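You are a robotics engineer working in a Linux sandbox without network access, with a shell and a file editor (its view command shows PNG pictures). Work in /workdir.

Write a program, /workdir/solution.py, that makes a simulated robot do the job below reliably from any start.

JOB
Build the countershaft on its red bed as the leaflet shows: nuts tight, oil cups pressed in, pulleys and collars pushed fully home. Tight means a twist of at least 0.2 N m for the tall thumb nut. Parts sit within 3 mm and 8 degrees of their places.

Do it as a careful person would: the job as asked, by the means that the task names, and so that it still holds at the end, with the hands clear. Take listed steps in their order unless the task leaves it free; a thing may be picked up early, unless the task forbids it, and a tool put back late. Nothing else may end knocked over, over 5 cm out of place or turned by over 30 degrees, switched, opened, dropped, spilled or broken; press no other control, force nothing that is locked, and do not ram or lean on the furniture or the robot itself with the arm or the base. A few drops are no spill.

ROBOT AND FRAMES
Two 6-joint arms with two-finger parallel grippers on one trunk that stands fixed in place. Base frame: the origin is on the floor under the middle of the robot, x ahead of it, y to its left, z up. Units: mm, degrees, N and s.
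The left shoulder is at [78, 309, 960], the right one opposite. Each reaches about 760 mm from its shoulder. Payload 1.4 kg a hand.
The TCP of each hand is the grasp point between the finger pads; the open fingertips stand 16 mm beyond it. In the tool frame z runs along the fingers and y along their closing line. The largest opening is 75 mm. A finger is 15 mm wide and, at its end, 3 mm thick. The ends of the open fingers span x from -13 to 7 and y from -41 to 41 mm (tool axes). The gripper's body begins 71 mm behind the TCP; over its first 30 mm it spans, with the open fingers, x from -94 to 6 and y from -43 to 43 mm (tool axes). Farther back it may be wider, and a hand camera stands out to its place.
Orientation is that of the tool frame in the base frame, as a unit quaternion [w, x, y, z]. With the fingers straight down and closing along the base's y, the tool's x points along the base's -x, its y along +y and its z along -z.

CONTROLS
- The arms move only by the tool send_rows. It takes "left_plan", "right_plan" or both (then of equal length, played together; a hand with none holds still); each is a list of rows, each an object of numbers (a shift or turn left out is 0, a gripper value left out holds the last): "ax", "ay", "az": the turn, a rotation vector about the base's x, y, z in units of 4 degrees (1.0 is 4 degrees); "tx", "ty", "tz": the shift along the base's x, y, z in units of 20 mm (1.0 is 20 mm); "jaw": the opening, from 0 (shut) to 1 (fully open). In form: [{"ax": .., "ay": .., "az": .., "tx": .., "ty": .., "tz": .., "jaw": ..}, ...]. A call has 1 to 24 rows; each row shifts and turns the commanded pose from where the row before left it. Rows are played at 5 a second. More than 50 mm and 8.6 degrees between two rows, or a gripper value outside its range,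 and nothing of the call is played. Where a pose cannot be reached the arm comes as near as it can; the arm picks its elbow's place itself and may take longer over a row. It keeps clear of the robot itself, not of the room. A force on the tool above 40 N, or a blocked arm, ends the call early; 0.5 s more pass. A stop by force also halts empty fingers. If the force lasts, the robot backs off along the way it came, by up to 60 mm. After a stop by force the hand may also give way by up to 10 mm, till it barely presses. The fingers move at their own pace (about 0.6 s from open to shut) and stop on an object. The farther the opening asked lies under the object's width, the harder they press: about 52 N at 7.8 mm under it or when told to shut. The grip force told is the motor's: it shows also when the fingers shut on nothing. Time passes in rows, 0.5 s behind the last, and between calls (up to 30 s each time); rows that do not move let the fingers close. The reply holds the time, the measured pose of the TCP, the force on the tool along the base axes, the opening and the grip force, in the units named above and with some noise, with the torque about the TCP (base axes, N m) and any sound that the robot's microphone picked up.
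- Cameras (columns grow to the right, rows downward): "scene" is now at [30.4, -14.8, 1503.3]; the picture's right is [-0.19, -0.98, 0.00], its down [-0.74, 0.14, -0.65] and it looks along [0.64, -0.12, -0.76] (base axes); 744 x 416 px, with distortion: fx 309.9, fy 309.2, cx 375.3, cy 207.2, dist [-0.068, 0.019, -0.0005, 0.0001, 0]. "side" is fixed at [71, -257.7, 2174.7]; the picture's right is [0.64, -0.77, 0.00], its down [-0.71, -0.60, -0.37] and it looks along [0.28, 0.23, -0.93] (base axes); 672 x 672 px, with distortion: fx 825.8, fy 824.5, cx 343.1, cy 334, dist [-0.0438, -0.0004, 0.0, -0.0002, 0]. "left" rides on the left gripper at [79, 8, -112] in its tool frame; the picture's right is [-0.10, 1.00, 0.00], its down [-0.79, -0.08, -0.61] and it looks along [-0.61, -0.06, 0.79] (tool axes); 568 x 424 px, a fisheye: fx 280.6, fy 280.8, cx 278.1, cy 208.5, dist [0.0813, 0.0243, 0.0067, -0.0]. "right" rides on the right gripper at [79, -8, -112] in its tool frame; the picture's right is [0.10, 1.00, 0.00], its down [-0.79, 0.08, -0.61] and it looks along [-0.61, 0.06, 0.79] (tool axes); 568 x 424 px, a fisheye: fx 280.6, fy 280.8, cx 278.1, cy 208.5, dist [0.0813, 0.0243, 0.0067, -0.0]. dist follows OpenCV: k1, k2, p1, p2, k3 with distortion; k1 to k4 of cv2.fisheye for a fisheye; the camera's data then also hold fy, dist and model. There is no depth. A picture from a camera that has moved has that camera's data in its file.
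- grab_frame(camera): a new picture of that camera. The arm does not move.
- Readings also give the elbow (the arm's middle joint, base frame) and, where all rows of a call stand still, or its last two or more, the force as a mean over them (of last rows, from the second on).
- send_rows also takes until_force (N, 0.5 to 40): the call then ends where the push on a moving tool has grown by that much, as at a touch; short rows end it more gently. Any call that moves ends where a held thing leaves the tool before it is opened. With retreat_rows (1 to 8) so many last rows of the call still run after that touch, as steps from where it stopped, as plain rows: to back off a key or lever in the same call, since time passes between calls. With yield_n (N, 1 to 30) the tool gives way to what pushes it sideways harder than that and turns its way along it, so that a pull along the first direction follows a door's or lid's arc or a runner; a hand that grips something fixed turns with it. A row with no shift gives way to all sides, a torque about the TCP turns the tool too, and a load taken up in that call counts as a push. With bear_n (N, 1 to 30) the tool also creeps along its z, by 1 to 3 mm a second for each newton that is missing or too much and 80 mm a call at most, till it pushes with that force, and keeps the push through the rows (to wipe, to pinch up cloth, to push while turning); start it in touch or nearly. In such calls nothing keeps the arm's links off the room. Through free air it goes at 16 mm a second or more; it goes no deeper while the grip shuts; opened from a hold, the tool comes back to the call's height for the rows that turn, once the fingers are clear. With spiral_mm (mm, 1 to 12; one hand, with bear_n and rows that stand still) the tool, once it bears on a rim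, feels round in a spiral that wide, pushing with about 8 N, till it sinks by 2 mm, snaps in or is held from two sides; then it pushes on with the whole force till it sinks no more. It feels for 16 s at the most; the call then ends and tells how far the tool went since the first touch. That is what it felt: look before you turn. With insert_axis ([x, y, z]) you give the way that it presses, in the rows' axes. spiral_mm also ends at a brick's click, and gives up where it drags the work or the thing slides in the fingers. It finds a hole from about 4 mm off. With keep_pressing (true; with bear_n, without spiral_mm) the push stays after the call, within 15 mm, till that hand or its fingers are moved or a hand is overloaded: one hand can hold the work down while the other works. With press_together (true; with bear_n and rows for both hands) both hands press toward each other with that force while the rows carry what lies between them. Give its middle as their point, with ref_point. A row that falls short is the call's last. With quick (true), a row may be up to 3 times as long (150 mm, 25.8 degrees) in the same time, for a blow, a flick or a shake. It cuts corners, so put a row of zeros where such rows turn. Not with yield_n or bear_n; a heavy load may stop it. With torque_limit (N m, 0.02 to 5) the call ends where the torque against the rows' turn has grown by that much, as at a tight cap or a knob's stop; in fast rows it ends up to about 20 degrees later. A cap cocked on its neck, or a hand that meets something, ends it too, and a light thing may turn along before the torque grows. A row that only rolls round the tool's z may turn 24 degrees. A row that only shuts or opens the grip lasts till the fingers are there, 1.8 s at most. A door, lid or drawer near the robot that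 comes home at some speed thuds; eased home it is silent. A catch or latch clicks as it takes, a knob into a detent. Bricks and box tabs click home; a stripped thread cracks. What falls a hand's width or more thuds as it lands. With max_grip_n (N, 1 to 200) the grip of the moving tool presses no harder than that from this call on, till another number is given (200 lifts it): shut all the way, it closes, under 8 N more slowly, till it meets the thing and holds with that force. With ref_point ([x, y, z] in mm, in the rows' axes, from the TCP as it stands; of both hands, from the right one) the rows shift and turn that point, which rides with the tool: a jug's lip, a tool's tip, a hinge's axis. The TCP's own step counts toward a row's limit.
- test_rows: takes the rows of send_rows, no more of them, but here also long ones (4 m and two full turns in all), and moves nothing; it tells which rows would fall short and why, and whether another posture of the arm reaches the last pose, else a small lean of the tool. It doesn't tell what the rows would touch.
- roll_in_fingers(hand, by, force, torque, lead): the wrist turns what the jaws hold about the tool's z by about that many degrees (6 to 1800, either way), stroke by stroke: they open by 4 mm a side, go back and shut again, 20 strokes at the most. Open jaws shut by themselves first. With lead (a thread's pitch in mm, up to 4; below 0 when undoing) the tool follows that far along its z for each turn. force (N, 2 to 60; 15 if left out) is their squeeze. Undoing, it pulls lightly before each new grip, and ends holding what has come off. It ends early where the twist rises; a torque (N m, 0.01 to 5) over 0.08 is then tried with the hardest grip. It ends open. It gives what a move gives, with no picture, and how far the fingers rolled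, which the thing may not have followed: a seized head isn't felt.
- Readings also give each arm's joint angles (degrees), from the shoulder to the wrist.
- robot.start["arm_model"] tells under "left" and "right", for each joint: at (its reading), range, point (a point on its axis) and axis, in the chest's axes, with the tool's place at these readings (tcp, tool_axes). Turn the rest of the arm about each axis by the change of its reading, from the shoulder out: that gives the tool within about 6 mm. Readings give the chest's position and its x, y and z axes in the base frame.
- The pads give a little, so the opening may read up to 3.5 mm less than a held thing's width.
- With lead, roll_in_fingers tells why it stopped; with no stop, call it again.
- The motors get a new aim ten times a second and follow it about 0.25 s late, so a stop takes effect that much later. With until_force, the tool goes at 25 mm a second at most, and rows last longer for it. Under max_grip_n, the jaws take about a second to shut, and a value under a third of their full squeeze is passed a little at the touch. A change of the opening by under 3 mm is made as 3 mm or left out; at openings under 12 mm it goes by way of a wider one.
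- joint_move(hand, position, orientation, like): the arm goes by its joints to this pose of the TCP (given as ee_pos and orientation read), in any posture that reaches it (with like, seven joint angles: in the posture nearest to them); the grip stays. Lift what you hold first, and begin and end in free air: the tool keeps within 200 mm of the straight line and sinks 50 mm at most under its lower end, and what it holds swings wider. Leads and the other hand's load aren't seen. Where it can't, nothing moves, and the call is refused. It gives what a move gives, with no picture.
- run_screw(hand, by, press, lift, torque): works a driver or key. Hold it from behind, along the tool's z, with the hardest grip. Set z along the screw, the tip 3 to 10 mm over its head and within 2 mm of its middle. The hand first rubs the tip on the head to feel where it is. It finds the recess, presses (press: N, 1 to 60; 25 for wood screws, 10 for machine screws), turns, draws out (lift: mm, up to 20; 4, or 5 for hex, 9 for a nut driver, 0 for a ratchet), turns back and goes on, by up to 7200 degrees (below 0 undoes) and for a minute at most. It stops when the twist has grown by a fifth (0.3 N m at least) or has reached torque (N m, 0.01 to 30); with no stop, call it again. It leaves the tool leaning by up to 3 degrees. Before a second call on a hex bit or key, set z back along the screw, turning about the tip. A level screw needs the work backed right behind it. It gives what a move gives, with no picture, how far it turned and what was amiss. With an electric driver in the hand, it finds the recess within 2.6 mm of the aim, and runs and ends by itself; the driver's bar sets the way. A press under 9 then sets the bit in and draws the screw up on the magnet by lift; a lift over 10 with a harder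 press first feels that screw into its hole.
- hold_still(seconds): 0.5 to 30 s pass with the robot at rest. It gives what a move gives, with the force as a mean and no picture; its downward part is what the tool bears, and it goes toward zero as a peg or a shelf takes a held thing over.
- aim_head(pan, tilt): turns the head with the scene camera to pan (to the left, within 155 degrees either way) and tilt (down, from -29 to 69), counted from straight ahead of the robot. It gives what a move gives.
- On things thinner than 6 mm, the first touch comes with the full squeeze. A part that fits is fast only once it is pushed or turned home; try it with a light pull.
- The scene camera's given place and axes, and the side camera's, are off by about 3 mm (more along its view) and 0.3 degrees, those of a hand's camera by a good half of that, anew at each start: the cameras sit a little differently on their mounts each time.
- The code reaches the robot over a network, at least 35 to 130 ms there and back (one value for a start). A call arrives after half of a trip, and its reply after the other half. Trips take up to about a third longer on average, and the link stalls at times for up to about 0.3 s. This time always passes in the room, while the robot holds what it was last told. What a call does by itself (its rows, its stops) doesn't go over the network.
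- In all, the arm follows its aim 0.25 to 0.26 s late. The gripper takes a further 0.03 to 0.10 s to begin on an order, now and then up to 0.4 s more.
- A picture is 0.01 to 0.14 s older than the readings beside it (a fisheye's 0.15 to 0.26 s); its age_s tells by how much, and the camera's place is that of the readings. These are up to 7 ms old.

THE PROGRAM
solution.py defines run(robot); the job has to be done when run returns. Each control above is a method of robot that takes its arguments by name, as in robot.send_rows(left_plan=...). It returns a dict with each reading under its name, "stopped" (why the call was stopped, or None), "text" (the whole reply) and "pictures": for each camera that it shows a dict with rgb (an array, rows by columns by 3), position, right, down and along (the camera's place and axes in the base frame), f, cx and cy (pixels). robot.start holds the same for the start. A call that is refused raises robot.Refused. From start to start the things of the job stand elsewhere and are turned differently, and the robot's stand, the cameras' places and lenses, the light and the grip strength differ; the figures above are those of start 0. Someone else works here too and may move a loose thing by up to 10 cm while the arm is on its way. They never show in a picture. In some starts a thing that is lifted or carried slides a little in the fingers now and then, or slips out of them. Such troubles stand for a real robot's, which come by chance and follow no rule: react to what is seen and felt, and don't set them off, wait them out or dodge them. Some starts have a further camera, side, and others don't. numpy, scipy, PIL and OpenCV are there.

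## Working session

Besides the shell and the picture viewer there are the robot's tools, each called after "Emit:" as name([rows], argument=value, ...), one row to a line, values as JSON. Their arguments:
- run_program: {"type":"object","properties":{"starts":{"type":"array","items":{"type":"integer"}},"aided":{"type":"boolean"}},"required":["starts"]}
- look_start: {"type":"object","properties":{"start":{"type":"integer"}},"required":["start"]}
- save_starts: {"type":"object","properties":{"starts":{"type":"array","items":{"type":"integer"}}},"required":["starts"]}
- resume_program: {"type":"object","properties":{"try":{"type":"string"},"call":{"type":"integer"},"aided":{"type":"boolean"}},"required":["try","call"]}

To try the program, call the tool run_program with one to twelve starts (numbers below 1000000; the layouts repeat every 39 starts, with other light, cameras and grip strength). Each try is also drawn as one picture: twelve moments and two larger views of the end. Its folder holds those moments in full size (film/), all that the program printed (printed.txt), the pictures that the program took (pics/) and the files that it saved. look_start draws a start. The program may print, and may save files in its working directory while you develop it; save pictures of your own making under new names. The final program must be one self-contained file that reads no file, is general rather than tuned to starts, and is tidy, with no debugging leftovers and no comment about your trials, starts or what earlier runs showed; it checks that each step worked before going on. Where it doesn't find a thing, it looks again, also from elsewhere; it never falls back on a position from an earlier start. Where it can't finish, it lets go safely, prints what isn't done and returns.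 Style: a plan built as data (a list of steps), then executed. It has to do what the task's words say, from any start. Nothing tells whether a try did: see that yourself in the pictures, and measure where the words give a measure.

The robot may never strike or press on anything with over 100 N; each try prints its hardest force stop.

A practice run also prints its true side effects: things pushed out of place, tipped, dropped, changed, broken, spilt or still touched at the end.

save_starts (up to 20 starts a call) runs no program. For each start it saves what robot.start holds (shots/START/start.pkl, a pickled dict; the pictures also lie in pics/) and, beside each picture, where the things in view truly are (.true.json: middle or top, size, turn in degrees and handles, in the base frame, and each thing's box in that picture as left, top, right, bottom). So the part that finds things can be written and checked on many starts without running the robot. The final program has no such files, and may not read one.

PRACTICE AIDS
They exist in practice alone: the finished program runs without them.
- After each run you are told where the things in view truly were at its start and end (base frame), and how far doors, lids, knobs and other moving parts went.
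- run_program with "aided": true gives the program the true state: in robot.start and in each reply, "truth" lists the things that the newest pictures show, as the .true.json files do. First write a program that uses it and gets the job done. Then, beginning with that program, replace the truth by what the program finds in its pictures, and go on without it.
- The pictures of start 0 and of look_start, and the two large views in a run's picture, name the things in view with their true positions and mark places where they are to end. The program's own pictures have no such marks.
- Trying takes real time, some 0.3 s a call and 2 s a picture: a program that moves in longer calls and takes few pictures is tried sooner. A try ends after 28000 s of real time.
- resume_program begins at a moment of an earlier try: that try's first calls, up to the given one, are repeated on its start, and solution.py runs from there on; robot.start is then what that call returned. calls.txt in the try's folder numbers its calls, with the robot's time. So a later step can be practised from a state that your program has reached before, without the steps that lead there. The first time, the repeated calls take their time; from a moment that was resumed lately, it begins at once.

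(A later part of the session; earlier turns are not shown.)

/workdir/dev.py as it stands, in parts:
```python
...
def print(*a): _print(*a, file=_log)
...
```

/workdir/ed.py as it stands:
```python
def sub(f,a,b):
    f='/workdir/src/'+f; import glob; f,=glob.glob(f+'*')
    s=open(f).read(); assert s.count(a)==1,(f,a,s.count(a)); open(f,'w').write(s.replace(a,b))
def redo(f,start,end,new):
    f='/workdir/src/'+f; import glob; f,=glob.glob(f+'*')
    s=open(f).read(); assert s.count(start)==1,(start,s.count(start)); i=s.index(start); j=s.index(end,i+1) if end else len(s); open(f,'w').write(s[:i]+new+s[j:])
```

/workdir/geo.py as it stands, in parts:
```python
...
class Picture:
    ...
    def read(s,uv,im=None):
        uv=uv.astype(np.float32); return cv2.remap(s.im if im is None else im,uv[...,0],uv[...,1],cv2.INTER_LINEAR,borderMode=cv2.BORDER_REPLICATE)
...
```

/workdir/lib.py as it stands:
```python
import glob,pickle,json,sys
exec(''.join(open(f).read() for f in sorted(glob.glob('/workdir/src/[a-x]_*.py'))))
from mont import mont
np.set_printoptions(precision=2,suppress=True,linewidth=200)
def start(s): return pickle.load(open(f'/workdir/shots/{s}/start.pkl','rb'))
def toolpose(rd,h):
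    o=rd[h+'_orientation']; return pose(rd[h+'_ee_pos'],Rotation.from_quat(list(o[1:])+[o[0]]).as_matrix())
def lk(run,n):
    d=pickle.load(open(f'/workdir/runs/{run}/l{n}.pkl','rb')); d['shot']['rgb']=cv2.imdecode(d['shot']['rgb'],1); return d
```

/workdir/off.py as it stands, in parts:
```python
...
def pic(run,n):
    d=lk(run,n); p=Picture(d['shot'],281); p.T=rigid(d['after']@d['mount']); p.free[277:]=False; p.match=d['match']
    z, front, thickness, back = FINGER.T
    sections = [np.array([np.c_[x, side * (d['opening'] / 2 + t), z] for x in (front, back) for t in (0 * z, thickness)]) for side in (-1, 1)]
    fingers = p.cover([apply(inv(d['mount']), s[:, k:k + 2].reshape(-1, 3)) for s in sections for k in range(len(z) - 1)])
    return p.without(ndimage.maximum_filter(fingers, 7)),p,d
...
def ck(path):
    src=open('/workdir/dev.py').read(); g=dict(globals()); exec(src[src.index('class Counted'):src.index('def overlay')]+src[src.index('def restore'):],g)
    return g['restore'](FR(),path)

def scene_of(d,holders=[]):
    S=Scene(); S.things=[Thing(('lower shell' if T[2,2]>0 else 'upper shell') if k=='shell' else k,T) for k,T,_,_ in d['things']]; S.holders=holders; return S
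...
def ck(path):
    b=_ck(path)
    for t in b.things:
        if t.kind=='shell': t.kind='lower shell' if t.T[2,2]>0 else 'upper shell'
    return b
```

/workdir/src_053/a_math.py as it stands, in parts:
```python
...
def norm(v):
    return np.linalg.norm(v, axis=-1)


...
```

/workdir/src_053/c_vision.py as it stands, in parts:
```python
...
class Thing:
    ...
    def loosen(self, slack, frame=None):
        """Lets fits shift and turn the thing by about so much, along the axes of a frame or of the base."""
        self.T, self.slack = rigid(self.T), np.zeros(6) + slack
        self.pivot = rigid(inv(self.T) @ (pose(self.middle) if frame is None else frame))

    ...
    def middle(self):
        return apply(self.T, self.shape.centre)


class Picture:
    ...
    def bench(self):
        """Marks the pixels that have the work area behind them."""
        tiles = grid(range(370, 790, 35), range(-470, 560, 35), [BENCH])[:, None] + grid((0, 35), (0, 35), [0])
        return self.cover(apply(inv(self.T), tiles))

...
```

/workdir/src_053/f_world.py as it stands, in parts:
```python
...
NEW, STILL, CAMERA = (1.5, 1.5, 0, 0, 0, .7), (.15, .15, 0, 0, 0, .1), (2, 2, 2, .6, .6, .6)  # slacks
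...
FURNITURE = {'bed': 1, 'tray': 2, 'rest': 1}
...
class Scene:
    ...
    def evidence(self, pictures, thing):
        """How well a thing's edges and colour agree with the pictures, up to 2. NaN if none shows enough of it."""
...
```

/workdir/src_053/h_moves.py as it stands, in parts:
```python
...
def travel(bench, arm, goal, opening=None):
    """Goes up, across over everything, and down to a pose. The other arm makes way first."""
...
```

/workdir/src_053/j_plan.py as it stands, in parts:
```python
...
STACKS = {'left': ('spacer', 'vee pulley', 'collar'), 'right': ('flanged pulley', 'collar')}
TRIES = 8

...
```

```bash
cd /workdir; awk '/look 28 /{f=1} f{print} /look 46 /{exit}' runs/054_start133/log.txt | grep -v CHECKPOINT | cut -c1-190; python3 - <<'E'
from off import *
ims=[lk('054_start133',n)['shot']['rgb'][::-1,::-1,::-1] for n in (36,37,41,42)]
cv2.imwrite('v/m.jpg',np.vstack([np.hstack(ims[:2]),np.hstack(ims[2:])]))
E
```

```text
  look 28 c122 r m0.60 d [ 0.7  1.5  0.  -0.   0.1 -0.1] p 1.0
right lower shell: the fingers missed the lower shell
  recentre [-0.04 -0.96  0.55 -0.01  0.35  0.34]
    cand bed 1.63 [619.7  56.  786. ] taken
    cand tray 1.71 [ 568.4 -220.6  745.7] taken
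    cand tray 1.64 [568.5 280.5 745.7] taken
    cand rest 1.36 [476.8  27.8 753.3] taken
  furniture bed [ 0.3 -0.5  0.   0.   0.   0.1]
  furniture tray [-0.1 -0.8  0.  -0.   0.  -0.1]
  furniture tray [-0.3  0.4  0.   0.  -0.   0.3]
  furniture rest [-1.2 -1.6  0.   0.   0.   0.5]
  look 29 c132 l m0.76 d [ 0.5  0.6 -0.6 -0.1 -0.2  0. ] p 1.0
  look 30 c134 l m0.78 d [ 0.1  0.7 -0.  -0.   0.2 -0.1] p 0.8
    cand [('lower shell', np.float64(1.38), array([482. , 160.1, 763.7]), array([ 0.33, -0.8 , -0.49])), ('lower shell', np.float64(1.37), array([481.9, 160.3, 763.7]), array([ 0.31, -0.81, 
    cand lower shell 1.38 [482.  160.1 763.7] taken
== right lower shell right score -61.5 [481.98 160.1  763.72] z [ 0.13  0.7  -0.71] [ 0.27 -0.95 -0.17] stop [425.14 -88.14 764.65] c 134 t 247.0
  look 31 c139 r m0.70 d [-0.2 -0.9  0.3  0.1 -0.1  0. ] p 1.0
  found 0.59 [-0.2 -0.4 -0.  -0.  -0.1 -1.6] 0.6 [-0.6 -1.3  0.1 -0.1 -0.  -2. ]
    fit False 0.61 [ 0.2  0.8 -0.3 -0.   0.  -0.1]
    fit True 0.61 [ 0.2  0.8 -0.3 -0.   0.  -0.1]
  look 32 c141 r m0.61 d [ 0.2  0.8 -0.3 -0.   0.  -0. ] p 1.0
  take lower shell [-1.   1.2 -0.1  0.2 -0.   0.2] c 147
    fit False 0.41 [-0.3  0.6  0.4 -0.2  0.2  0.1]
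    fit True 0.38 [ 1.1  4.5 -0.2 -0.3 -1.3  0.5]
  look 33 c149 r m0.00 d [0. 0. 0. 0. 0. 0.] p 1.0
  opening 32.5 51.7 off [ 1.3  1.3  0.3 -0.1  0.2  0.2]
    held 0.28 [ 1.2  1.6  0.1  0.1  0.1 -0. ] true-est [-0.3  1.4  1.7] 121
    fit False 0.58 [-0.4 -0.3  0.5  0.1  0.2  0.2]
    fit True 0.47 [ 0.5  0.7  1.7 -0.4  0.9  0.2]
  look 34 c151 r m0.58 d [-0.4 -0.3  0.5  0.1  0.1  0.2] p -1.0
    grip 0.55 0.57 [ 2.9  0.1  1.2  0.   2.1 -0. ]
    held 0.55 [ 0.4 -0.1  1.3  0.2  0.  -0.2] true-est [-0.7  1.6  0.1] 121
    fit False 0.48 [-1.8  1.4  1.2  0.6  0.3 -0. ]
    fit True 0.43 [ 3.6  8.9 10.6 -3.2  3.5 -1.3]
  look 35 c157 r m0.48 d [-1.8  1.4  1.2  0.6  0.3 -0. ] p 0.8
    fit False 0.58 [ 3.2 -0.6 -1.5 -0.6 -0.1 -0.4]
    fit True 0.59 [ 3.3 -0.5 -1.4 -0.6 -0.1 -0.4]
  look 36 c171 r m0.59 d [ 3.3 -0.5 -1.4 -0.5 -0.1 -0.4] p -1.0
== right lower shell right score -25.1 [422.9  -82.09 761.79] z [ 0.17  0.84 -0.52] [ 0.68  0.2  -0.71] stop None c 171 t 334.4
    fit False 0.44 [-0.8 -1.  -0.9  0.7 -0.3 -0.2]
    fit True 0.44 [-2.8 -5.   0.2  0.7  0.2 -0.1]
  look 37 c174 r m0.00 d [0. 0. 0. 0. 0. 0.] p 1.0
right lower shell: the bench does not look as it did
    cand bed 1.63 [619.7  56.  786. ] taken
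    cand tray 1.71 [ 568.4 -220.6  745.7] taken
    cand tray 1.67 [568.6 280.1 745.7] taken
    cand rest 1.35 [470.9  23.2 753.3] taken
  furniture bed [-0.2  0.   0.   0.   0.   0. ]
  furniture tray [-0.  -1.1  0.  -0.   0.   0.4]
  furniture tray [-0.4 -0.4  0.   0.  -0.   0.5]
  furniture rest [-6.3 -5.3  0.  -0.   0.  -1.9]
== right lower shell right score -25.4 [422.9  -82.09 761.79] z [ 0.17  0.84 -0.52] [ 0.68  0.2  -0.71] stop None c 180 t 350.7
    fit False 0.44 [-3.  -3.2 -0.1  0.6  0.1 -0.2]
    fit True 0.44 [-6.1 -7.9  2.9  0.4  1.2  0.1]
  look 38 c183 r m0.00 d [0. 0. 0. 0. 0. 0.] p 1.0
right lower shell: the bench does not look as it did
    cand bed 1.63 [619.8  56.  786. ] taken
    cand tray 1.71 [ 568.3 -220.6  745.7] taken
    cand tray 1.67 [568.5 280.1 745.7] taken
    cand rest 1.34 [470.9  23.4 753.3] taken
  furniture bed [-0.1  0.   0.   0.   0.  -0.1]
  furniture tray [-0.2 -1.1  0.  -0.   0.   0.4]
  furniture tray [-0.4 -0.4  0.   0.  -0.   0.4]
  furniture rest [-6.4 -5.1  0.  -0.   0.  -1.8]
== right lower shell right score -26.8 [422.9  -82.09 761.79] z [ 0.22  0.84 -0.49] [ 0.71  0.21 -0.67] stop None c 189 t 367.6
    fit False 0.43 [-3.4 -2.3  1.1 -0.2  0.3 -0.8]
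    fit True 0.41 [-4.6 -5.1  1.8 -0.1  0.5 -0.5]
  look 39 c192 r m0.00 d [0. 0. 0. 0. 0. 0.] p -1.0
right lower shell: the bench does not look as it did
    cand bed 1.64 [619.8  56.  786. ] taken
    cand tray 1.71 [ 568.2 -220.6  745.7] taken
    cand tray 1.66 [568.6 279.8 745.7] taken
    cand rest 1.36 [470.9  23.3 753.3] taken
  furniture bed [-0.2  0.   0.   0.   0.  -0.1]
  furniture tray [-0.2 -1.1  0.  -0.   0.   0.4]
  furniture tray [-0.4 -0.6  0.   0.  -0.   0.5]
  furniture rest [-6.4 -5.2  0.  -0.   0.  -1.9]
== right lower shell right score -26.3 [422.9  -82.09 761.79] z [ 0.22  0.84 -0.49] [ 0.71  0.21 -0.67] stop None c 198 t 384.6
    fit False 0.43 [-1.3 -0.5 -0.7  0.5 -0.4 -0.4]
    fit True 0.42 [-2.8 -3.   0.   0.4 -0.1 -0.7]
  look 40 c201 r m0.00 d [0. 0. 0. 0. 0. 0.] p 1.0
right lower shell: the bench does not look as it did
    cand bed 1.63 [619.7  56.  786. ] taken
    cand tray 1.71 [ 568.3 -220.6  745.7] taken
    cand tray 1.67 [568.6 280.3 745.7] taken
    cand rest 1.33 [470.9  23.2 753.3] taken
  furniture bed [-0.2  0.   0.   0.   0.  -0. ]
  furniture tray [-0.2 -1.1  0.  -0.   0.   0.4]
  furniture tray [-0.4 -0.2  0.   0.  -0.   0.5]
  furniture rest [-6.4 -5.3  0.  -0.   0.  -1.9]
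== right lower shell right score -25.5 [422.9  -82.09 761.79] z [ 0.17  0.84 -0.52] [ 0.68  0.2  -0.71] stop None c 207 t 401.8
    fit False 0.43 [-1.3 -0.8 -1.1  0.4 -0.4 -0.4]
    fit True 0.44 [-3.4 -3.3  0.1  0.2  0.  -1. ]
  look 41 c210 r m0.00 d [0. 0. 0. 0. 0. 0.] p 1.0
right lower shell: the bench does not look as it did
    cand bed 1.63 [619.7  56.  786. ] taken
    cand tray 1.71 [ 568.3 -220.6  745.7] taken
    cand tray 1.67 [568.6 280.1 745.7] taken
    cand bed 1.62 [619.2  55.8 786. ] taken
    cand tray 1.7 [ 568.  -221.1  745.7] taken
    cand tray 1.68 [567.9 280.4 745.7] taken
    cand rest 1.35 [470.8  23.  753.3] taken
  furniture bed [-0.7 -0.2  0.   0.   0.  -0.1]
  furniture tray [-0.5 -1.6  0.  -0.   0.   0.4]
  furniture tray [-1.  -0.1  0.   0.  -0.   0.5]
  furniture rest [-6.5 -5.5  0.  -0.   0.  -1.9]
== right lower shell right score -27.0 [422.9  -82.09 761.79] z [ 0.26  0.85 -0.46] [ 0.75  0.22 -0.63] stop None c 218 t 421.7
    fit False 0.45 [-0.4 -1.8 -0.4  0.2 -0.1 -0.6]
    fit True 0.44 [-0.4 -1.7 -0.5  0.2 -0.2 -0.7]
  look 42 c221 r m0.45 d [-0.3 -1.8 -0.4  0.2 -0.1 -0.6] p -0.7
  found 0.23 [ 0.3  0.8  0.  -0.  -0.1  0.1] 0.22 [ -8.5   6.6   0.    0.   -0.  -11.1]
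right lower shell: the lower shell is no longer where it was
    cand bed 1.64 [619.8  56.2 785.9] taken
    cand tray 1.7 [ 568.1 -220.6  745.7] taken
    cand tray 1.66 [568.  280.4 745.7] taken
    cand rest 1.32 [470.7  23.4 753.3] taken
  furniture bed [-0.3  0.3  0.   0.   0.  -0.1]
  furniture tray [-0.5 -1.2  0.  -0.  -0.   0.6]
  furniture tray [-1.  -0.1  0.   0.  -0.   0.4]
  furniture rest [-6.4 -5.2  0.  -0.   0.  -1.9]
    fit False 0.6 [-1.3  1.3  0.4 -0.2  0.2  0.4]
    fit True 0.56 [-3.2 -1.1  4.4  1.2 -0.3  0.6]
  look 43 c229 r m0.60 d [-1.3  1.2  0.4 -0.2  0.2  0.4] p 1.0
    fit False 0.5 [-0.6  1.3  1.  -0.2  0.3 -0.1]
    fit True 0.5 [-0.4  2.   1.2 -0.3  0.3 -0.3]
  look 44 c231 r m0.50 d [-0.6  1.3  0.9 -0.2  0.3 -0.1] p 1.0
    cand [('lower shell', np.float64(1.47), array([423.3, -79.1, 748.2]), array([-0.19,  0.  ,  0.98])), ('lower shell', np.float64(1.47), array([423.3, -79.1, 748.2]), array([-0.2 ,  0.  , 
    cand lower shell 1.47 [423.3 -79.1 748.2] taken
== right lower shell right score -14.6 [423.34 -79.1  748.15] z [ 0.51  0.31 -0.8 ] [ 0.71  0.21 -0.67] stop None c 231 t 450.6
  look 45 c233 r m0.65 d [ 1.  -1.  -0.7  0.2 -0.3  0.4] p -1.0
  found 0.59 [-0.2 -0.1  0.1  0.  -0.   0.7] 0.59 [-0.2 -0.1  0.1  0.  -0.   0.7]
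    fit False 0.61 [ 0.1  0.4 -0.2  0.1 -0.   0.1]
    fit True 0.61 [ 0.1  0.4 -0.2  0.1 -0.   0.1]
  look 46 c235 r m0.61 d [ 0.1  0.4 -0.2  0.1 -0.   0.1] p 0.9
```

View /workdir/v/m.jpg

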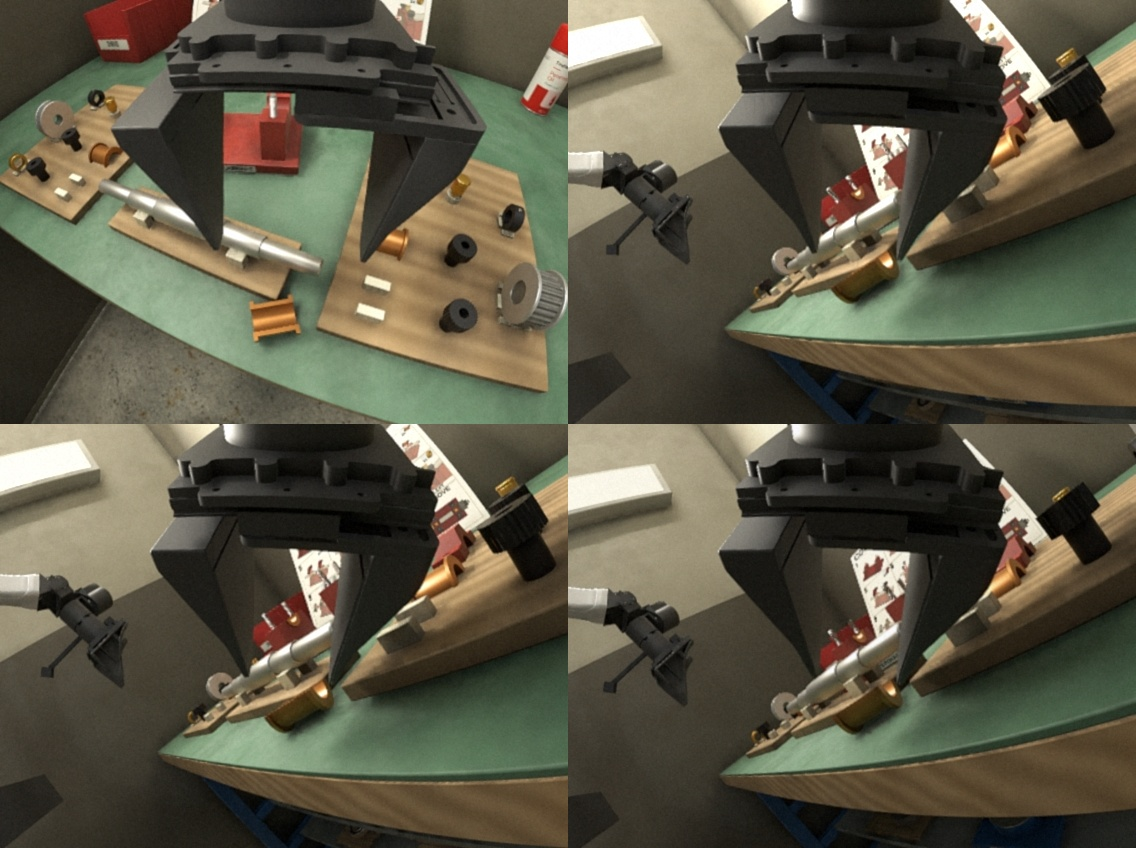

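```bash
cd /workdir && sed -n '1,55p;88,258p' src/h_moves.py
```

```text
# ---------------------------------------------------------------- moving about and looking round

# How a tray is looked at: how far ahead and outward of its middle, from how far, and the tool's tilt and yaw.
TRAY_VIEWS = ((-20, 0, 260, 20, 30), (45, 0, 260, 30, 0), (20, 40, 250, 25, -30), (-60, 40, 230, 25, -30))


def bulk(arm, opening):
    """Points on the hand and on what it holds."""
    return np.vstack([hand_points(opening)[0]] + ([apply(arm.grip, arm.held.shape.points)] if arm.held else []))


def uncovered(bench, T, points):
    """The nearest pose, back along the fingers, in which no point of the hand is under the shaft or what is on it."""
    roof = Relief([t for t in bench.placed.values() if KINDS[t.kind].twins is WHEEL], 5)
    poses = np.array([T @ shift(z=-back) for back in range(0, 101, 10)])
    swept = apply(poses, points)
    return poses[((roof.under(swept) > BENCH) & (swept[..., 2] < BENCH + AXIS - 10)).any(1).argmin()]


def travel(bench, arm, goal, opening=None):
    """Goes up, across over everything, and down to a pose. The other arm makes way first."""
    if bench.busy not in (None, arm):
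        park(bench)
    bench.busy, points = arm, bulk(arm, max(arm.opening, opening or 0))
    arm.recentre()
    start, end = uncovered(bench, arm.tool, points), uncovered(bench, goal, points)
    if apart(arm.tool, start) > 5:
        arm.move(start, pace=12, free=False)
    relief, floor = Relief(bench.things + bench.holders, 6), BENCH + 70 * bool(missing(bench))
    count, pace = 3 + int(apart(start, end) / 8), 16 if arm.held else 35
    poses = np.array([arm.body.at(q) for q in np.linspace(arm.joints, arm.posture(end), count)])
    swept = apply(poses, points)
    clear = (poses[:, 2, 3] + (relief.under(swept).clip(floor) - swept[..., 2]).max(1)).max() + 14
    poses[:, 2, 3] = np.maximum(clear, np.linspace(poses[0, 2, 3], end[2, 3], count))
    if clear > arm.tool[2, 3] + 5:
        arm.move(poses[0], pace=25)
    if apart(poses[-1], goal) > 5:
        arm.move(*poses[1:], pace=pace, opening=opening)
        arm.move(end, goal, pace=25)
    else:
        arm.move(*poses[1:-1], goal, pace=pace, opening=opening)


def parking(arm):
    return shift(390, 420 * arm.side, 930) @ aim(15)


def park(bench):
    if bench.busy:
        travel(bench, bench.busy, parking(bench.busy))
        bench.busy = None


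def settle(bench, pictures):
    """Moves the trays and the rest to where some nearer pictures show them best."""
    changes = grid(range(-10, 11), range(-45, 46), [0], [0], [0], np.arange(-4.5, 5, 1.5))
    for _ in range(2):
        for piece in bench.all('rest', 'tray'):
            views = [(p, bench.blockers(p, piece)) for p in pictures if norm(p.T[:3, 3] - piece.middle) < 420]
            guesses = [piece] + [seek(picture, [piece], changes, blockers)[0] for picture, blockers in views]
            piece.T = max((refine(guess, views) for guess in guesses), key=lambda t: t.match).T
        for picture in pictures:
            fit(picture, bench.things, [], CAMERA)


def take_stock(bench):
    """Finds the furniture from the head, and then, from the hands, the parts as they are laid out on it."""
    for arm in bench.arms.values():
        arm.jump(parking(arm))
    bench.things, bench.holders, pictures = furniture(bench)[0].things, [], []
    if not bench.all('bed'):
        raise Trouble('the bed is not in sight')
    bed = bench.placed['bed'] = bench.all('bed')[0]
    bed.T = max(bed.T @ HALF_TURN, key=lambda T: T[0, 0])
    for arm in bench.arms.values():
        arm.trained, overviews = False, []
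        front = np.mean([t.middle for t in bench.all('rest', 'bed') + bench.all('rest')], 0) * (1, 1, 0) + BENCH * UP
        for point, distance, tilt in ((bed.middle + (0, 90 * arm.side, -40), 300, 20), (front, 250, 25)):
            overviews.append(survey(bench, point, distance, tilt, -10, arm))
            arm.trained |= overviews[-1].match > 0
        if not arm.trained:
            raise Trouble(f'the {arm.hand} hand does not see what the head saw')
        settle(bench, [p for p in overviews if p.match])
        pictures.append(overviews[-1])
        for tray, (x, y, *view) in itertools.product(bench.all('tray'), TRAY_VIEWS):
            if (tray.middle - bed.middle)[1] * arm.side > 0:
                pictures.append(survey(bench, tray.middle + (x, y * arm.side, 0), *view, arm))
    pictures = [p for p in pictures if p.match]
    for thing in bench.identify(pictures, missing(bench)):
        if thing.holder:
            below = Relief(bench.all(*FURNITURE)).under(thing.middle)
            bench.holders.append(Thing(thing.holder, shift(*thing.middle[:2], below) @ turn(z=heading(thing.T))))
    for picture in pictures:
        fit(picture, bench.near(picture.T[:3, 3], 330), [], CAMERA)
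    for thing in bench.things:
        thing.loosen(STILL)
    if missing(bench):
        search(bench)


def follow_furniture(bench):
    """Checks from the head whether a piece of furniture was moved, and takes along what is on it."""
    scene, picture = furniture(bench)
    for piece in bench.all(*FURNITURE):
        found = min(scene.all(piece.kind), key=lambda t: norm(t.middle - piece.middle), default=piece)
        T = min(found.T @ HALF_TURN, key=lambda T: angle_between(T, piece.T))
        change = gap(piece.T, T)
        print('  furniture', piece.kind, change.round(1))  #D
        if (12 < norm(change[:3]) or 12 < abs(change[5])) and norm(change[:3]) < 160:
            if not Scene().evidence([picture], piece) > Scene().evidence([picture], found) - .25:
                move, size = T @ inv(piece.T), piece.shape.corners.max(0)[:2]
                riders = [t for t in bench.things + bench.holders if (np.abs(apply(inv(piece.T), t.middle)[:2]) < size).all()]
                for thing in set(riders + list(bench.placed.values()) * (piece.kind == 'bed')):
                    thing.T = move @ thing.T


def search(bench):
    """Checks the loose parts round the place that is in doubt, and looks farther afield for any that are missing.
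    After a search in vain, less evidence will do."""
    first = bench.placed['bed'].middle if bench.doubtful is None else bench.doubtful
    spots = grid((450, 560, 670), range(-360, 481, 120), [BENCH])
    for point in [np.r_[first[:2], BENCH + 20], *spots[np.argsort(norm(spots - first))]]:
        picture = survey(bench, point, 230)
        for thing in bench.loose() * bool(picture.match):
            if norm(thing.middle - point) < 150 and bench.evidence([picture], thing) < .9:
                print('  gone', thing.kind, thing.middle, bench.evidence([picture], thing))  #D
                bench.lose(thing)
        hints = bench.candidates(picture, missing(bench), True)
        for aside in (35, -35):
            if hints and missing(bench):
                second = survey(bench, hints[0].middle, 200, 35, aside, bench.busy)
                for thing in bench.identify([picture, second], missing(bench), True):
                    thing.loosen(STILL)
                    hints = [t for t in hints if norm(t.middle - thing.middle) > 25]
        if not missing(bench):
            break
    bench.doubtful, bench.sure = None, max(bench.sure - .05, .9) if missing(bench) else SURE


# ---------------------------------------------------------------- taking and placing

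def take(bench, route):
    """Grips a thing and lifts it a little."""
    arm, thing, hold = route.arm, route.thing, route.hold
    thing.T = route.start
    thing.loosen(STILL)
    travel(bench, arm, thing.T @ hold.T @ shift(z=-35), hold.width + route.spare)
    picture = bench.look(arm)
    thing.loosen((1, 1, .1, .2, .2, 1.5))
    blockers, span = bench.blockers(picture, thing), np.arange(-7, 7.1)
    there = refine(thing, [(picture, blockers)])
    aside = seek(picture, [thing], grid(span, span, [0], [0], [0], range(-12, 13, 3)), blockers)[0]
    print('  found', round(there.match, 2), gap(thing.T, there.T).round(1), round(aside.match, 2), gap(thing.T, aside.T).round(1))  #D
    if max(there.match, aside.match) > .4:
        thing.T = aside.T if aside.match > there.match + .05 else there.T
    elif len(picture.outline(*picture.solid(thing), blockers)[0]) > 25:
        bench.lose(thing)
        raise Trouble(f'the {thing.kind} is no longer where it was')
    thing.loosen((.4, .4, .1, .1, .1, .5))
    arm.move(thing.T @ hold.T @ shift(z=-2.5), pace=12, free=False)
    bench.look(arm)
    arm.reach(thing.T @ hold.T, across=1.5, upright=1)
    print('  take', thing.kind, gap(arm.tool, thing.T @ hold.T).round(1), 'c', bench.robot.n)  #D
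    arm.jaws(0)
    thing.loosen(STILL)
    bare = bench.glance(arm)[1]
    bench.lose(thing)
    if arm.opening < 4 or route.stop is None and abs(arm.opening + 1 - hold.width) > 2.5:
        raise Trouble(f'the fingers missed the {thing.kind}')
    pads = shift(z=PAD)
    off = untwist(inv(arm.tool @ pads) @ thing.T @ hold.T @ pads)
    print('  opening', arm.opening, arm.reply[arm.hand + '_finger_force'], 'off', off.round(1))  #D
    arm.grip = pads @ twist(off * (1, 0, 1, 0, 1, 0)) @ inv(hold.T @ pads)
    arm.held, arm.width, arm.source, arm.load, bench.doubtful = thing, arm.opening, thing.T, KINDS[thing.kind].weight, None
    bench.check_grip(arm, bare, (.7, .2, .1, .2, .3, .2))
    clear = uncovered(bench, arm.tool, bulk(arm, arm.opening))
    arm.move(clear, shift(z=30) @ clear, pace=12, free=False)
    bench.look(arm, (.2, .15, .7, .3, 1.5, .3))


def let_go(bench, arm, spare=10):
    thing, arm.held, arm.load = arm.held, None, 0.
    thing.T = arm.carried
    thing.loosen(STILL)
    bench.things.append(thing)
    arm.jaws(arm.opening + spare)


def withdraw(arm):
    """Draws the fingers back the way that they point, or else upward."""
    goals = arm.tool @ shift(z=-35), shift(z=35) @ arm.tool
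    arm.move(max(goals, key=lambda T: arm.body.ease(T) > NEVER), pace=12, free=False)


def set_down(bench, arm, T):
    """Lowers the held thing to a pose and lets go. How it then lies is in doubt."""
    travel(bench, arm, shift(z=12) @ T @ inv(arm.grip))
    bench.glance(arm)
    arm.reach(shift(z=3) @ T @ inv(arm.grip), arm.grip[:3, 3])
    arm.move(T @ inv(arm.grip), pace=6, free=False)
    arm.press(-2 * UP, arm.carried[:3, 3], (.5, 1, 1))
    bench.doubtful = T[:3, 3]
    let_go(bench, arm)
    withdraw(arm)


def rake(bench, thing, whim):
    """Shoves a part that no hand can take to another place."""
    chance = np.random.default_rng(whim)
    strokes = sorted(rakings(bench, thing), key=lambda stroke: stroke[0] + 2 * whim * chance.random())
    if not strokes:
        raise Trouble(f'no hand can get at the {thing.kind}')
    _, arm, start, end = strokes[-1]
    print('== rake', thing.kind, thing.middle, arm.hand, round(_, 1), start[:3, 2], gap(start, end)[:2])  #D
    travel(bench, arm, start @ shift(z=-35), RAKE)
    bench.look(arm)
    arm.move(start, pace=12, free=False)
    arm.reach(start, (0, 0, TIP), 2, 1.5)
    bench.lose(thing)
    arm.move(end, pace=5, free=False)
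    bench.doubtful = apply(end, (0, 0, TIP))
    withdraw(arm)
```

```bash
cd /workdir && cat > t71.py <<'E'
from off import *
p,_,d=pic('054_start133',36); b=ck('runs/054_start133/t174.ck'); S=scene_of(d,b.holders)
for t in S.things:
    if t.kind not in FURNITURE and norm(t.middle-(423,-82,760))<150: print(t.kind,t.middle,round(S.evidence([p],t),2))
# evidence of parts lying as laid out, in search pictures of other runs
import re
vals=[]
for r in sorted(glob.glob('runs/05[24]_start*')):
    L=open(r+'/log.txt').read().split('\n'); b=ck(r+'/stock.ck'); last=[]
    for l in L:
        m=re.match(r'  look (\d+) ',l)
        if m: last.append(int(m.group(1)))
        if l.startswith("    cand [("):
            p,_,d=pic(r[5:],last[-2]); S=scene_of(d,b.holders)
            if p.match: vals+=[(round(float(S.evidence([p],t)),2),t.kind) for t in S.things if t.kind not in FURNITURE and t.middle[2]<790 and norm(t.middle-p.T[:3,3])<300]
v=sorted(x for x in vals if x[0]==x[0]); print(len(v),v[:14],np.percentile([x[0] for x in v],[25,50,75]))
E
python3 t71.py; cat src/g_routes.py | sed -n '/^def resting_place/,$p'
```

```text
upper shell [ 528.9  -151.7   760.25] nan
shaft [477.76  28.21 773.92] 0.99
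nut [ 463.51 -220.05  766.05] 1.58
lower shell [423.05 -81.95 761.79] 1.14
46 [(0.96, 'shaft'), (1.16, 'nut'), (1.24, 'collar'), (1.27, 'nut'), (1.27, 'nut'), (1.29, 'collar'), (1.32, 'vee pulley'), (1.34, 'collar'), (1.34, 'nut'), (1.34, 'vee pulley'), (1.35, 'oil cup'), (1.35, 'oil cup'), (1.37, 'collar'), (1.37, 'oil cup')] [1.35 1.45 1.56]
def resting_place(bench, arm, thing, hold):
    """The best free place for an arm to set a thing down in the attitude that it has."""
    lying = standing(thing.kind, pose(axes=thing.T[:3, :3]))
    places = np.array([shift(*point) @ yaw @ lying for point, _ in free_spots(bench, thing) for yaw in about('z', range(0, 360, 15))])
    room = bench.distance(apply(shift(z=4) @ places, thing.shape.corners), thing).min(1)
    return places[np.argmax(rate(bench, arm, places @ hold.T, hold.width + 10, 6, without=thing) + 5 * room)]


def stops(bench, thing, ends):
    """For each arm and hold, the best way to go on by setting the part down and taking it anew: its score, and the
    part's pose as it is let go. `ends` are each arm's scores for the holds at the seat."""
    kind, picks, drops = KINDS[thing.kind], [], {arm: [] for arm in ends}
    costs = np.array([hold.cost for hold in kind.holds])
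    for (point, arms), (axes, tips) in itertools.product(free_spots(bench, thing), kind.rests):
        for yaw in headings(thing.kind, axes, 45) if len(tips) else ():
            lying = shift(*point) @ yaw @ standing(thing.kind, axes)
            if bench.distance(apply(shift(z=4) @ lying, thing.shape.corners), thing).min() > 2:
                for arm, tip in itertools.product(arms, tips):
                    T = shift(*point) @ yaw @ standing(thing.kind, tip @ axes)
                    scores = suit(bench, arm, thing, T, 10, 2)[1] - angle_between(tip, LEVEL) / 20
                    drops[arm].append((len(picks), scores.max(0), T @ kind.twins[scores.argmax(0)]))
                picks.append({arm: suit(bench, arm, thing, lying, SPARE, 4)[1].max(0) - costs for arm in arms})
    values, onward = dict(ends), {}
    for _ in range(3 * bool(picks)):
        worth = [max((scores + values[arm]).max() for arm, scores in pick.items()) - 10 for pick in picks]
        for arm in filter(drops.get, ends):
            scores = np.array([worth[k] + there for k, there, _ in drops[arm]])
            onward[arm] = scores.max(0), [drops[arm][k][2][h] for h, k in enumerate(scores.argmax(0))]
            values[arm] = np.maximum(ends[arm], onward[arm][0])
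    return onward


def fetches(bench, thing, whim):
    """Routes that only bring a part out to a free place, held in any way that will do."""
    options = grid(range(10, 62, 3), range(-110, 111, 10), range(-60, 61, 15), (-5, -2))
    poses = np.array([pinch(thing.middle, aim(*lean), short) for *lean, short in options])
    spans = (apply(thing.T, thing.shape.corners) - thing.middle) @ poses[:, :3, 1].T
    poses[:, :3, 3] += poses[:, :3, 1] * (spans.min(0) + spans.max(0))[:, None] / 2
    widths = 2 * np.ceil(np.ptp(spans, axis=0) / 2)
    costs = widths / 2 + 25 * np.abs(poses[:, 2, 1]) + options[:, 3] + whim * np.random.default_rng(whim).random(len(poses))
    for arm in bench.arms.values():
        scores = rate(bench, arm, shift(z=2) @ poses, widths + TIGHT, 7, [shift(z=70)], thing, .4)
        scores -= np.where(widths + TIGHT < OPEN, costs, np.inf)
        if scores.max() > NEVER:
            hold = Hold(0, widths[scores.argmax()], inv(thing.T) @ poses[scores.argmax()])
            yield Route(scores.max(), arm, thing, thing.T, hold, TIGHT, resting_place(bench, arm, thing, hold))


def rakings(bench, thing):
    """Strokes of the fingertips that shove a part along, best toward the robot: score, arm, first and last pose."""
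    corners, options = apply(thing.T, thing.shape.corners), grid(range(15, 76, 5), range(-75, 76, 15), range(4, 29, 6))
    axes, low = np.array([pinch((0, 0, 0), aim(tilt, yaw)) for tilt, yaw, _ in options]), corners[:, 2].min()
    for angle, length in grid(range(90, 271, 15), (25, 55)):
        way = turn(z=angle)[:3, 0]
        moves = np.array([pose(way * far) for far in np.linspace(0, length, 5)[1:]])
        behind = np.r_[thing.middle[:2], low + 9] - way * ((thing.middle - corners) @ way).max()
        poses = np.array([pose(behind - way * back) for back in options[:, 2]]) @ axes
        rubs = (bench.distance(apply(moves, corners + 2 * UP - 5 * way), thing) <= 0).mean(1).max()
        gain = abs(thing.middle[0] - 480) - abs(thing.middle[0] + way[0] * length - 480) + length / 3 - 400 * rubs
        for arm in bench.arms.values() if rubs < .15 else ():
            scores = rate(bench, arm, poses, RAKE, 3, [shift(z=40)], caution=.4) + (gain - options[:, 2]) / 5
            for move in moves:
                scores[scores > NEVER] += rate(bench, arm, move @ poses[scores > NEVER], RAKE, 2, without=thing, caution=.4)
            if scores.max() > NEVER:
                yield scores.max(), arm, poses[scores.argmax()], moves[-1] @ poses[scores.argmax()]


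def choose_route(bench, seat, whim):
    """The best route, if any, for one of the loose parts that fit a seat. With some whim, one of the better ones."""
    things = bench.loose(seat.step.kind)
    if not things:
        raise Trouble(f'no {seat.step.kind} is to be found')
    kind, routes = KINDS[seat.step.kind], []
    costs = np.array([hold.cost for hold in kind.holds]) + whim * np.random.default_rng(whim).random(len(kind.holds))

    def offer(arm, thing, onward, ends, tools):
        """Adds the best way of an arm to take a thing and bring it to the end that belongs to the hold."""
        across = max(0, -arm.side * (thing.middle - seat.at()[:3, 3])[1]) + max(0, -arm.side * seat.step.at[1, 3])
        for spare in (SPARE, TIGHT):
            poses, scores = suit(bench, arm, thing, thing.T, spare, 4, among=onward > NEVER)
            scores = scores + onward - costs - angle_between(poses, tools) / 40 - across / 50 - (SPARE - spare)
            twin, h = np.unravel_index(scores.argmax(), scores.shape)
            hold = kind.holds[h]._replace(T=inv(ends[h]) @ tools[h])
            if scores[twin, h] > NEVER:
                routes.append(Route(scores[twin, h], arm, thing, poses[twin, h] @ inv(hold.T), hold, spare, ends[h]))

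    ends, holds = {}, np.array([hold.T for hold in kind.holds])
    for arm in bench.arms.values():
        seated = min(things, key=lambda t: norm(t.middle - seat.at()[:3, 3]))
        poses, scores = suit(bench, arm, seated, seat.at(seat.step.rest), 4, 2, seat.moves())
        ends[arm] = scores.max(0)
        for thing in things:
            offer(arm, thing, ends[arm], [seat.at(seat.step.rest)] * len(holds), poses[scores.argmax(0), range(len(holds))])
    routes = [route._replace(stop=None) for route in routes]
    for thing in () if routes else things:
        for arm, (onward, places) in stops(bench, thing, ends).items():
            offer(arm, thing, onward, places, np.array(places) @ holds)
    routes = routes or [route for thing in things for route in fetches(bench, thing, whim)]
    return max(routes, key=lambda route: route.score, default=None)
```

```bash
cd /workdir && python3 - <<'E'
from ed import *
sub('h', """            if norm(thing.middle - point) < 150 and bench.evidence([picture], thing) < .9:
""", """            suspect = norm(thing.middle - first) < 25 and thing.kind != 'shaft'
            if norm(thing.middle - point) < 150 and bench.evidence([picture], thing) < (1.25 if suspect else .9):
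""")
sub('h', """    thing.T = route.start
    thing.loosen(STILL)
    travel(""", """    thing.T, bench.doubtful = route.start, thing.middle
    thing.loosen(STILL)
    travel(""")
sub('j', "TRIES = 8", "TRIES = 12")
E
awk '/== left collar/{f=1} /== right collar/{exit} f' runs/054_start100/log.txt | grep -E "peck|==|left collar|slid|held|opening" | cut -c1-150 | sed -n '1,16p;34,48p'
```

```text
== left collar left score -5.2 [635.26 354.51 767.02] z [ 0.5   0.01 -0.87] [ 0.61 -0.2  -0.77] stop None c 1099 t 2180.6
  opening 11.2 54.5 off [-2.7  0.1 -1.6  0.2 -0.2 -0.2]
    held 0.46 [-0.1 -0.3 -0.  -0.   0.  -0.1] true-est [ 3.2 -0.4 -0.1] 0
    held 0.57 [ 0.2  0.1  0.2  0.3 -0.5 -0.3] true-est [ 3.2  0.2 -0.2] 0
    held 0.66 [ 0.   0.1 -0.1  0.   0.  -0. ] true-est [-0.  -0.7  0.7] 9
    held 0.65 [ 0.  -0.  -0.1  0.   0.  -0. ] true-est [-0.  -0.9  0. ] 9
  peck 7 -2.2 [ 0.03 -0.01  0.76] part [ 5.75 17.44  0.77 -0.04 -0.1   0.58]
    held 0.61 [ 0.  0. -0.  0. -0. -0.] true-est [-0.2 -0.8 -0.1] 9
  peck 8 -2.2 [ 0.17 -0.06  0.91] part [ 5.91 17.43  0.93  0.05 -0.09  0.42]
    held 0.64 [ 0.  0.  0.  0. -0. -0.] true-est [ 0.7 -0.2  0.4] 9
    held 0.62 [ 0. -0. -0. -0. -0. -0.] true-est [ 0.1 -1.2 -0.3] 9
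    held 0.63 [ 0. -0. -0. -0. -0. -0.] true-est [-0.2 -0.3 -0.3] 8
    held 0.67 [ 0. -0.  0. -0. -0. -0.] true-est [ 0.  -0.7 -0.1] 9
    held 0.60 [ 0.  -0.  -0.1  0.  -0.  -0. ] true-est [-0.  -0.9 -0.1] 9
  peck 12 -2.0 [ 0.12 -0.04  0.54] part [ 5.87 17.64  0.61  0.32  0.09  0.53]
    held 0.60 [ 0.  0.  0.  0. -0. -0.] true-est [ 0.3 -1.  -0.2] 9
```

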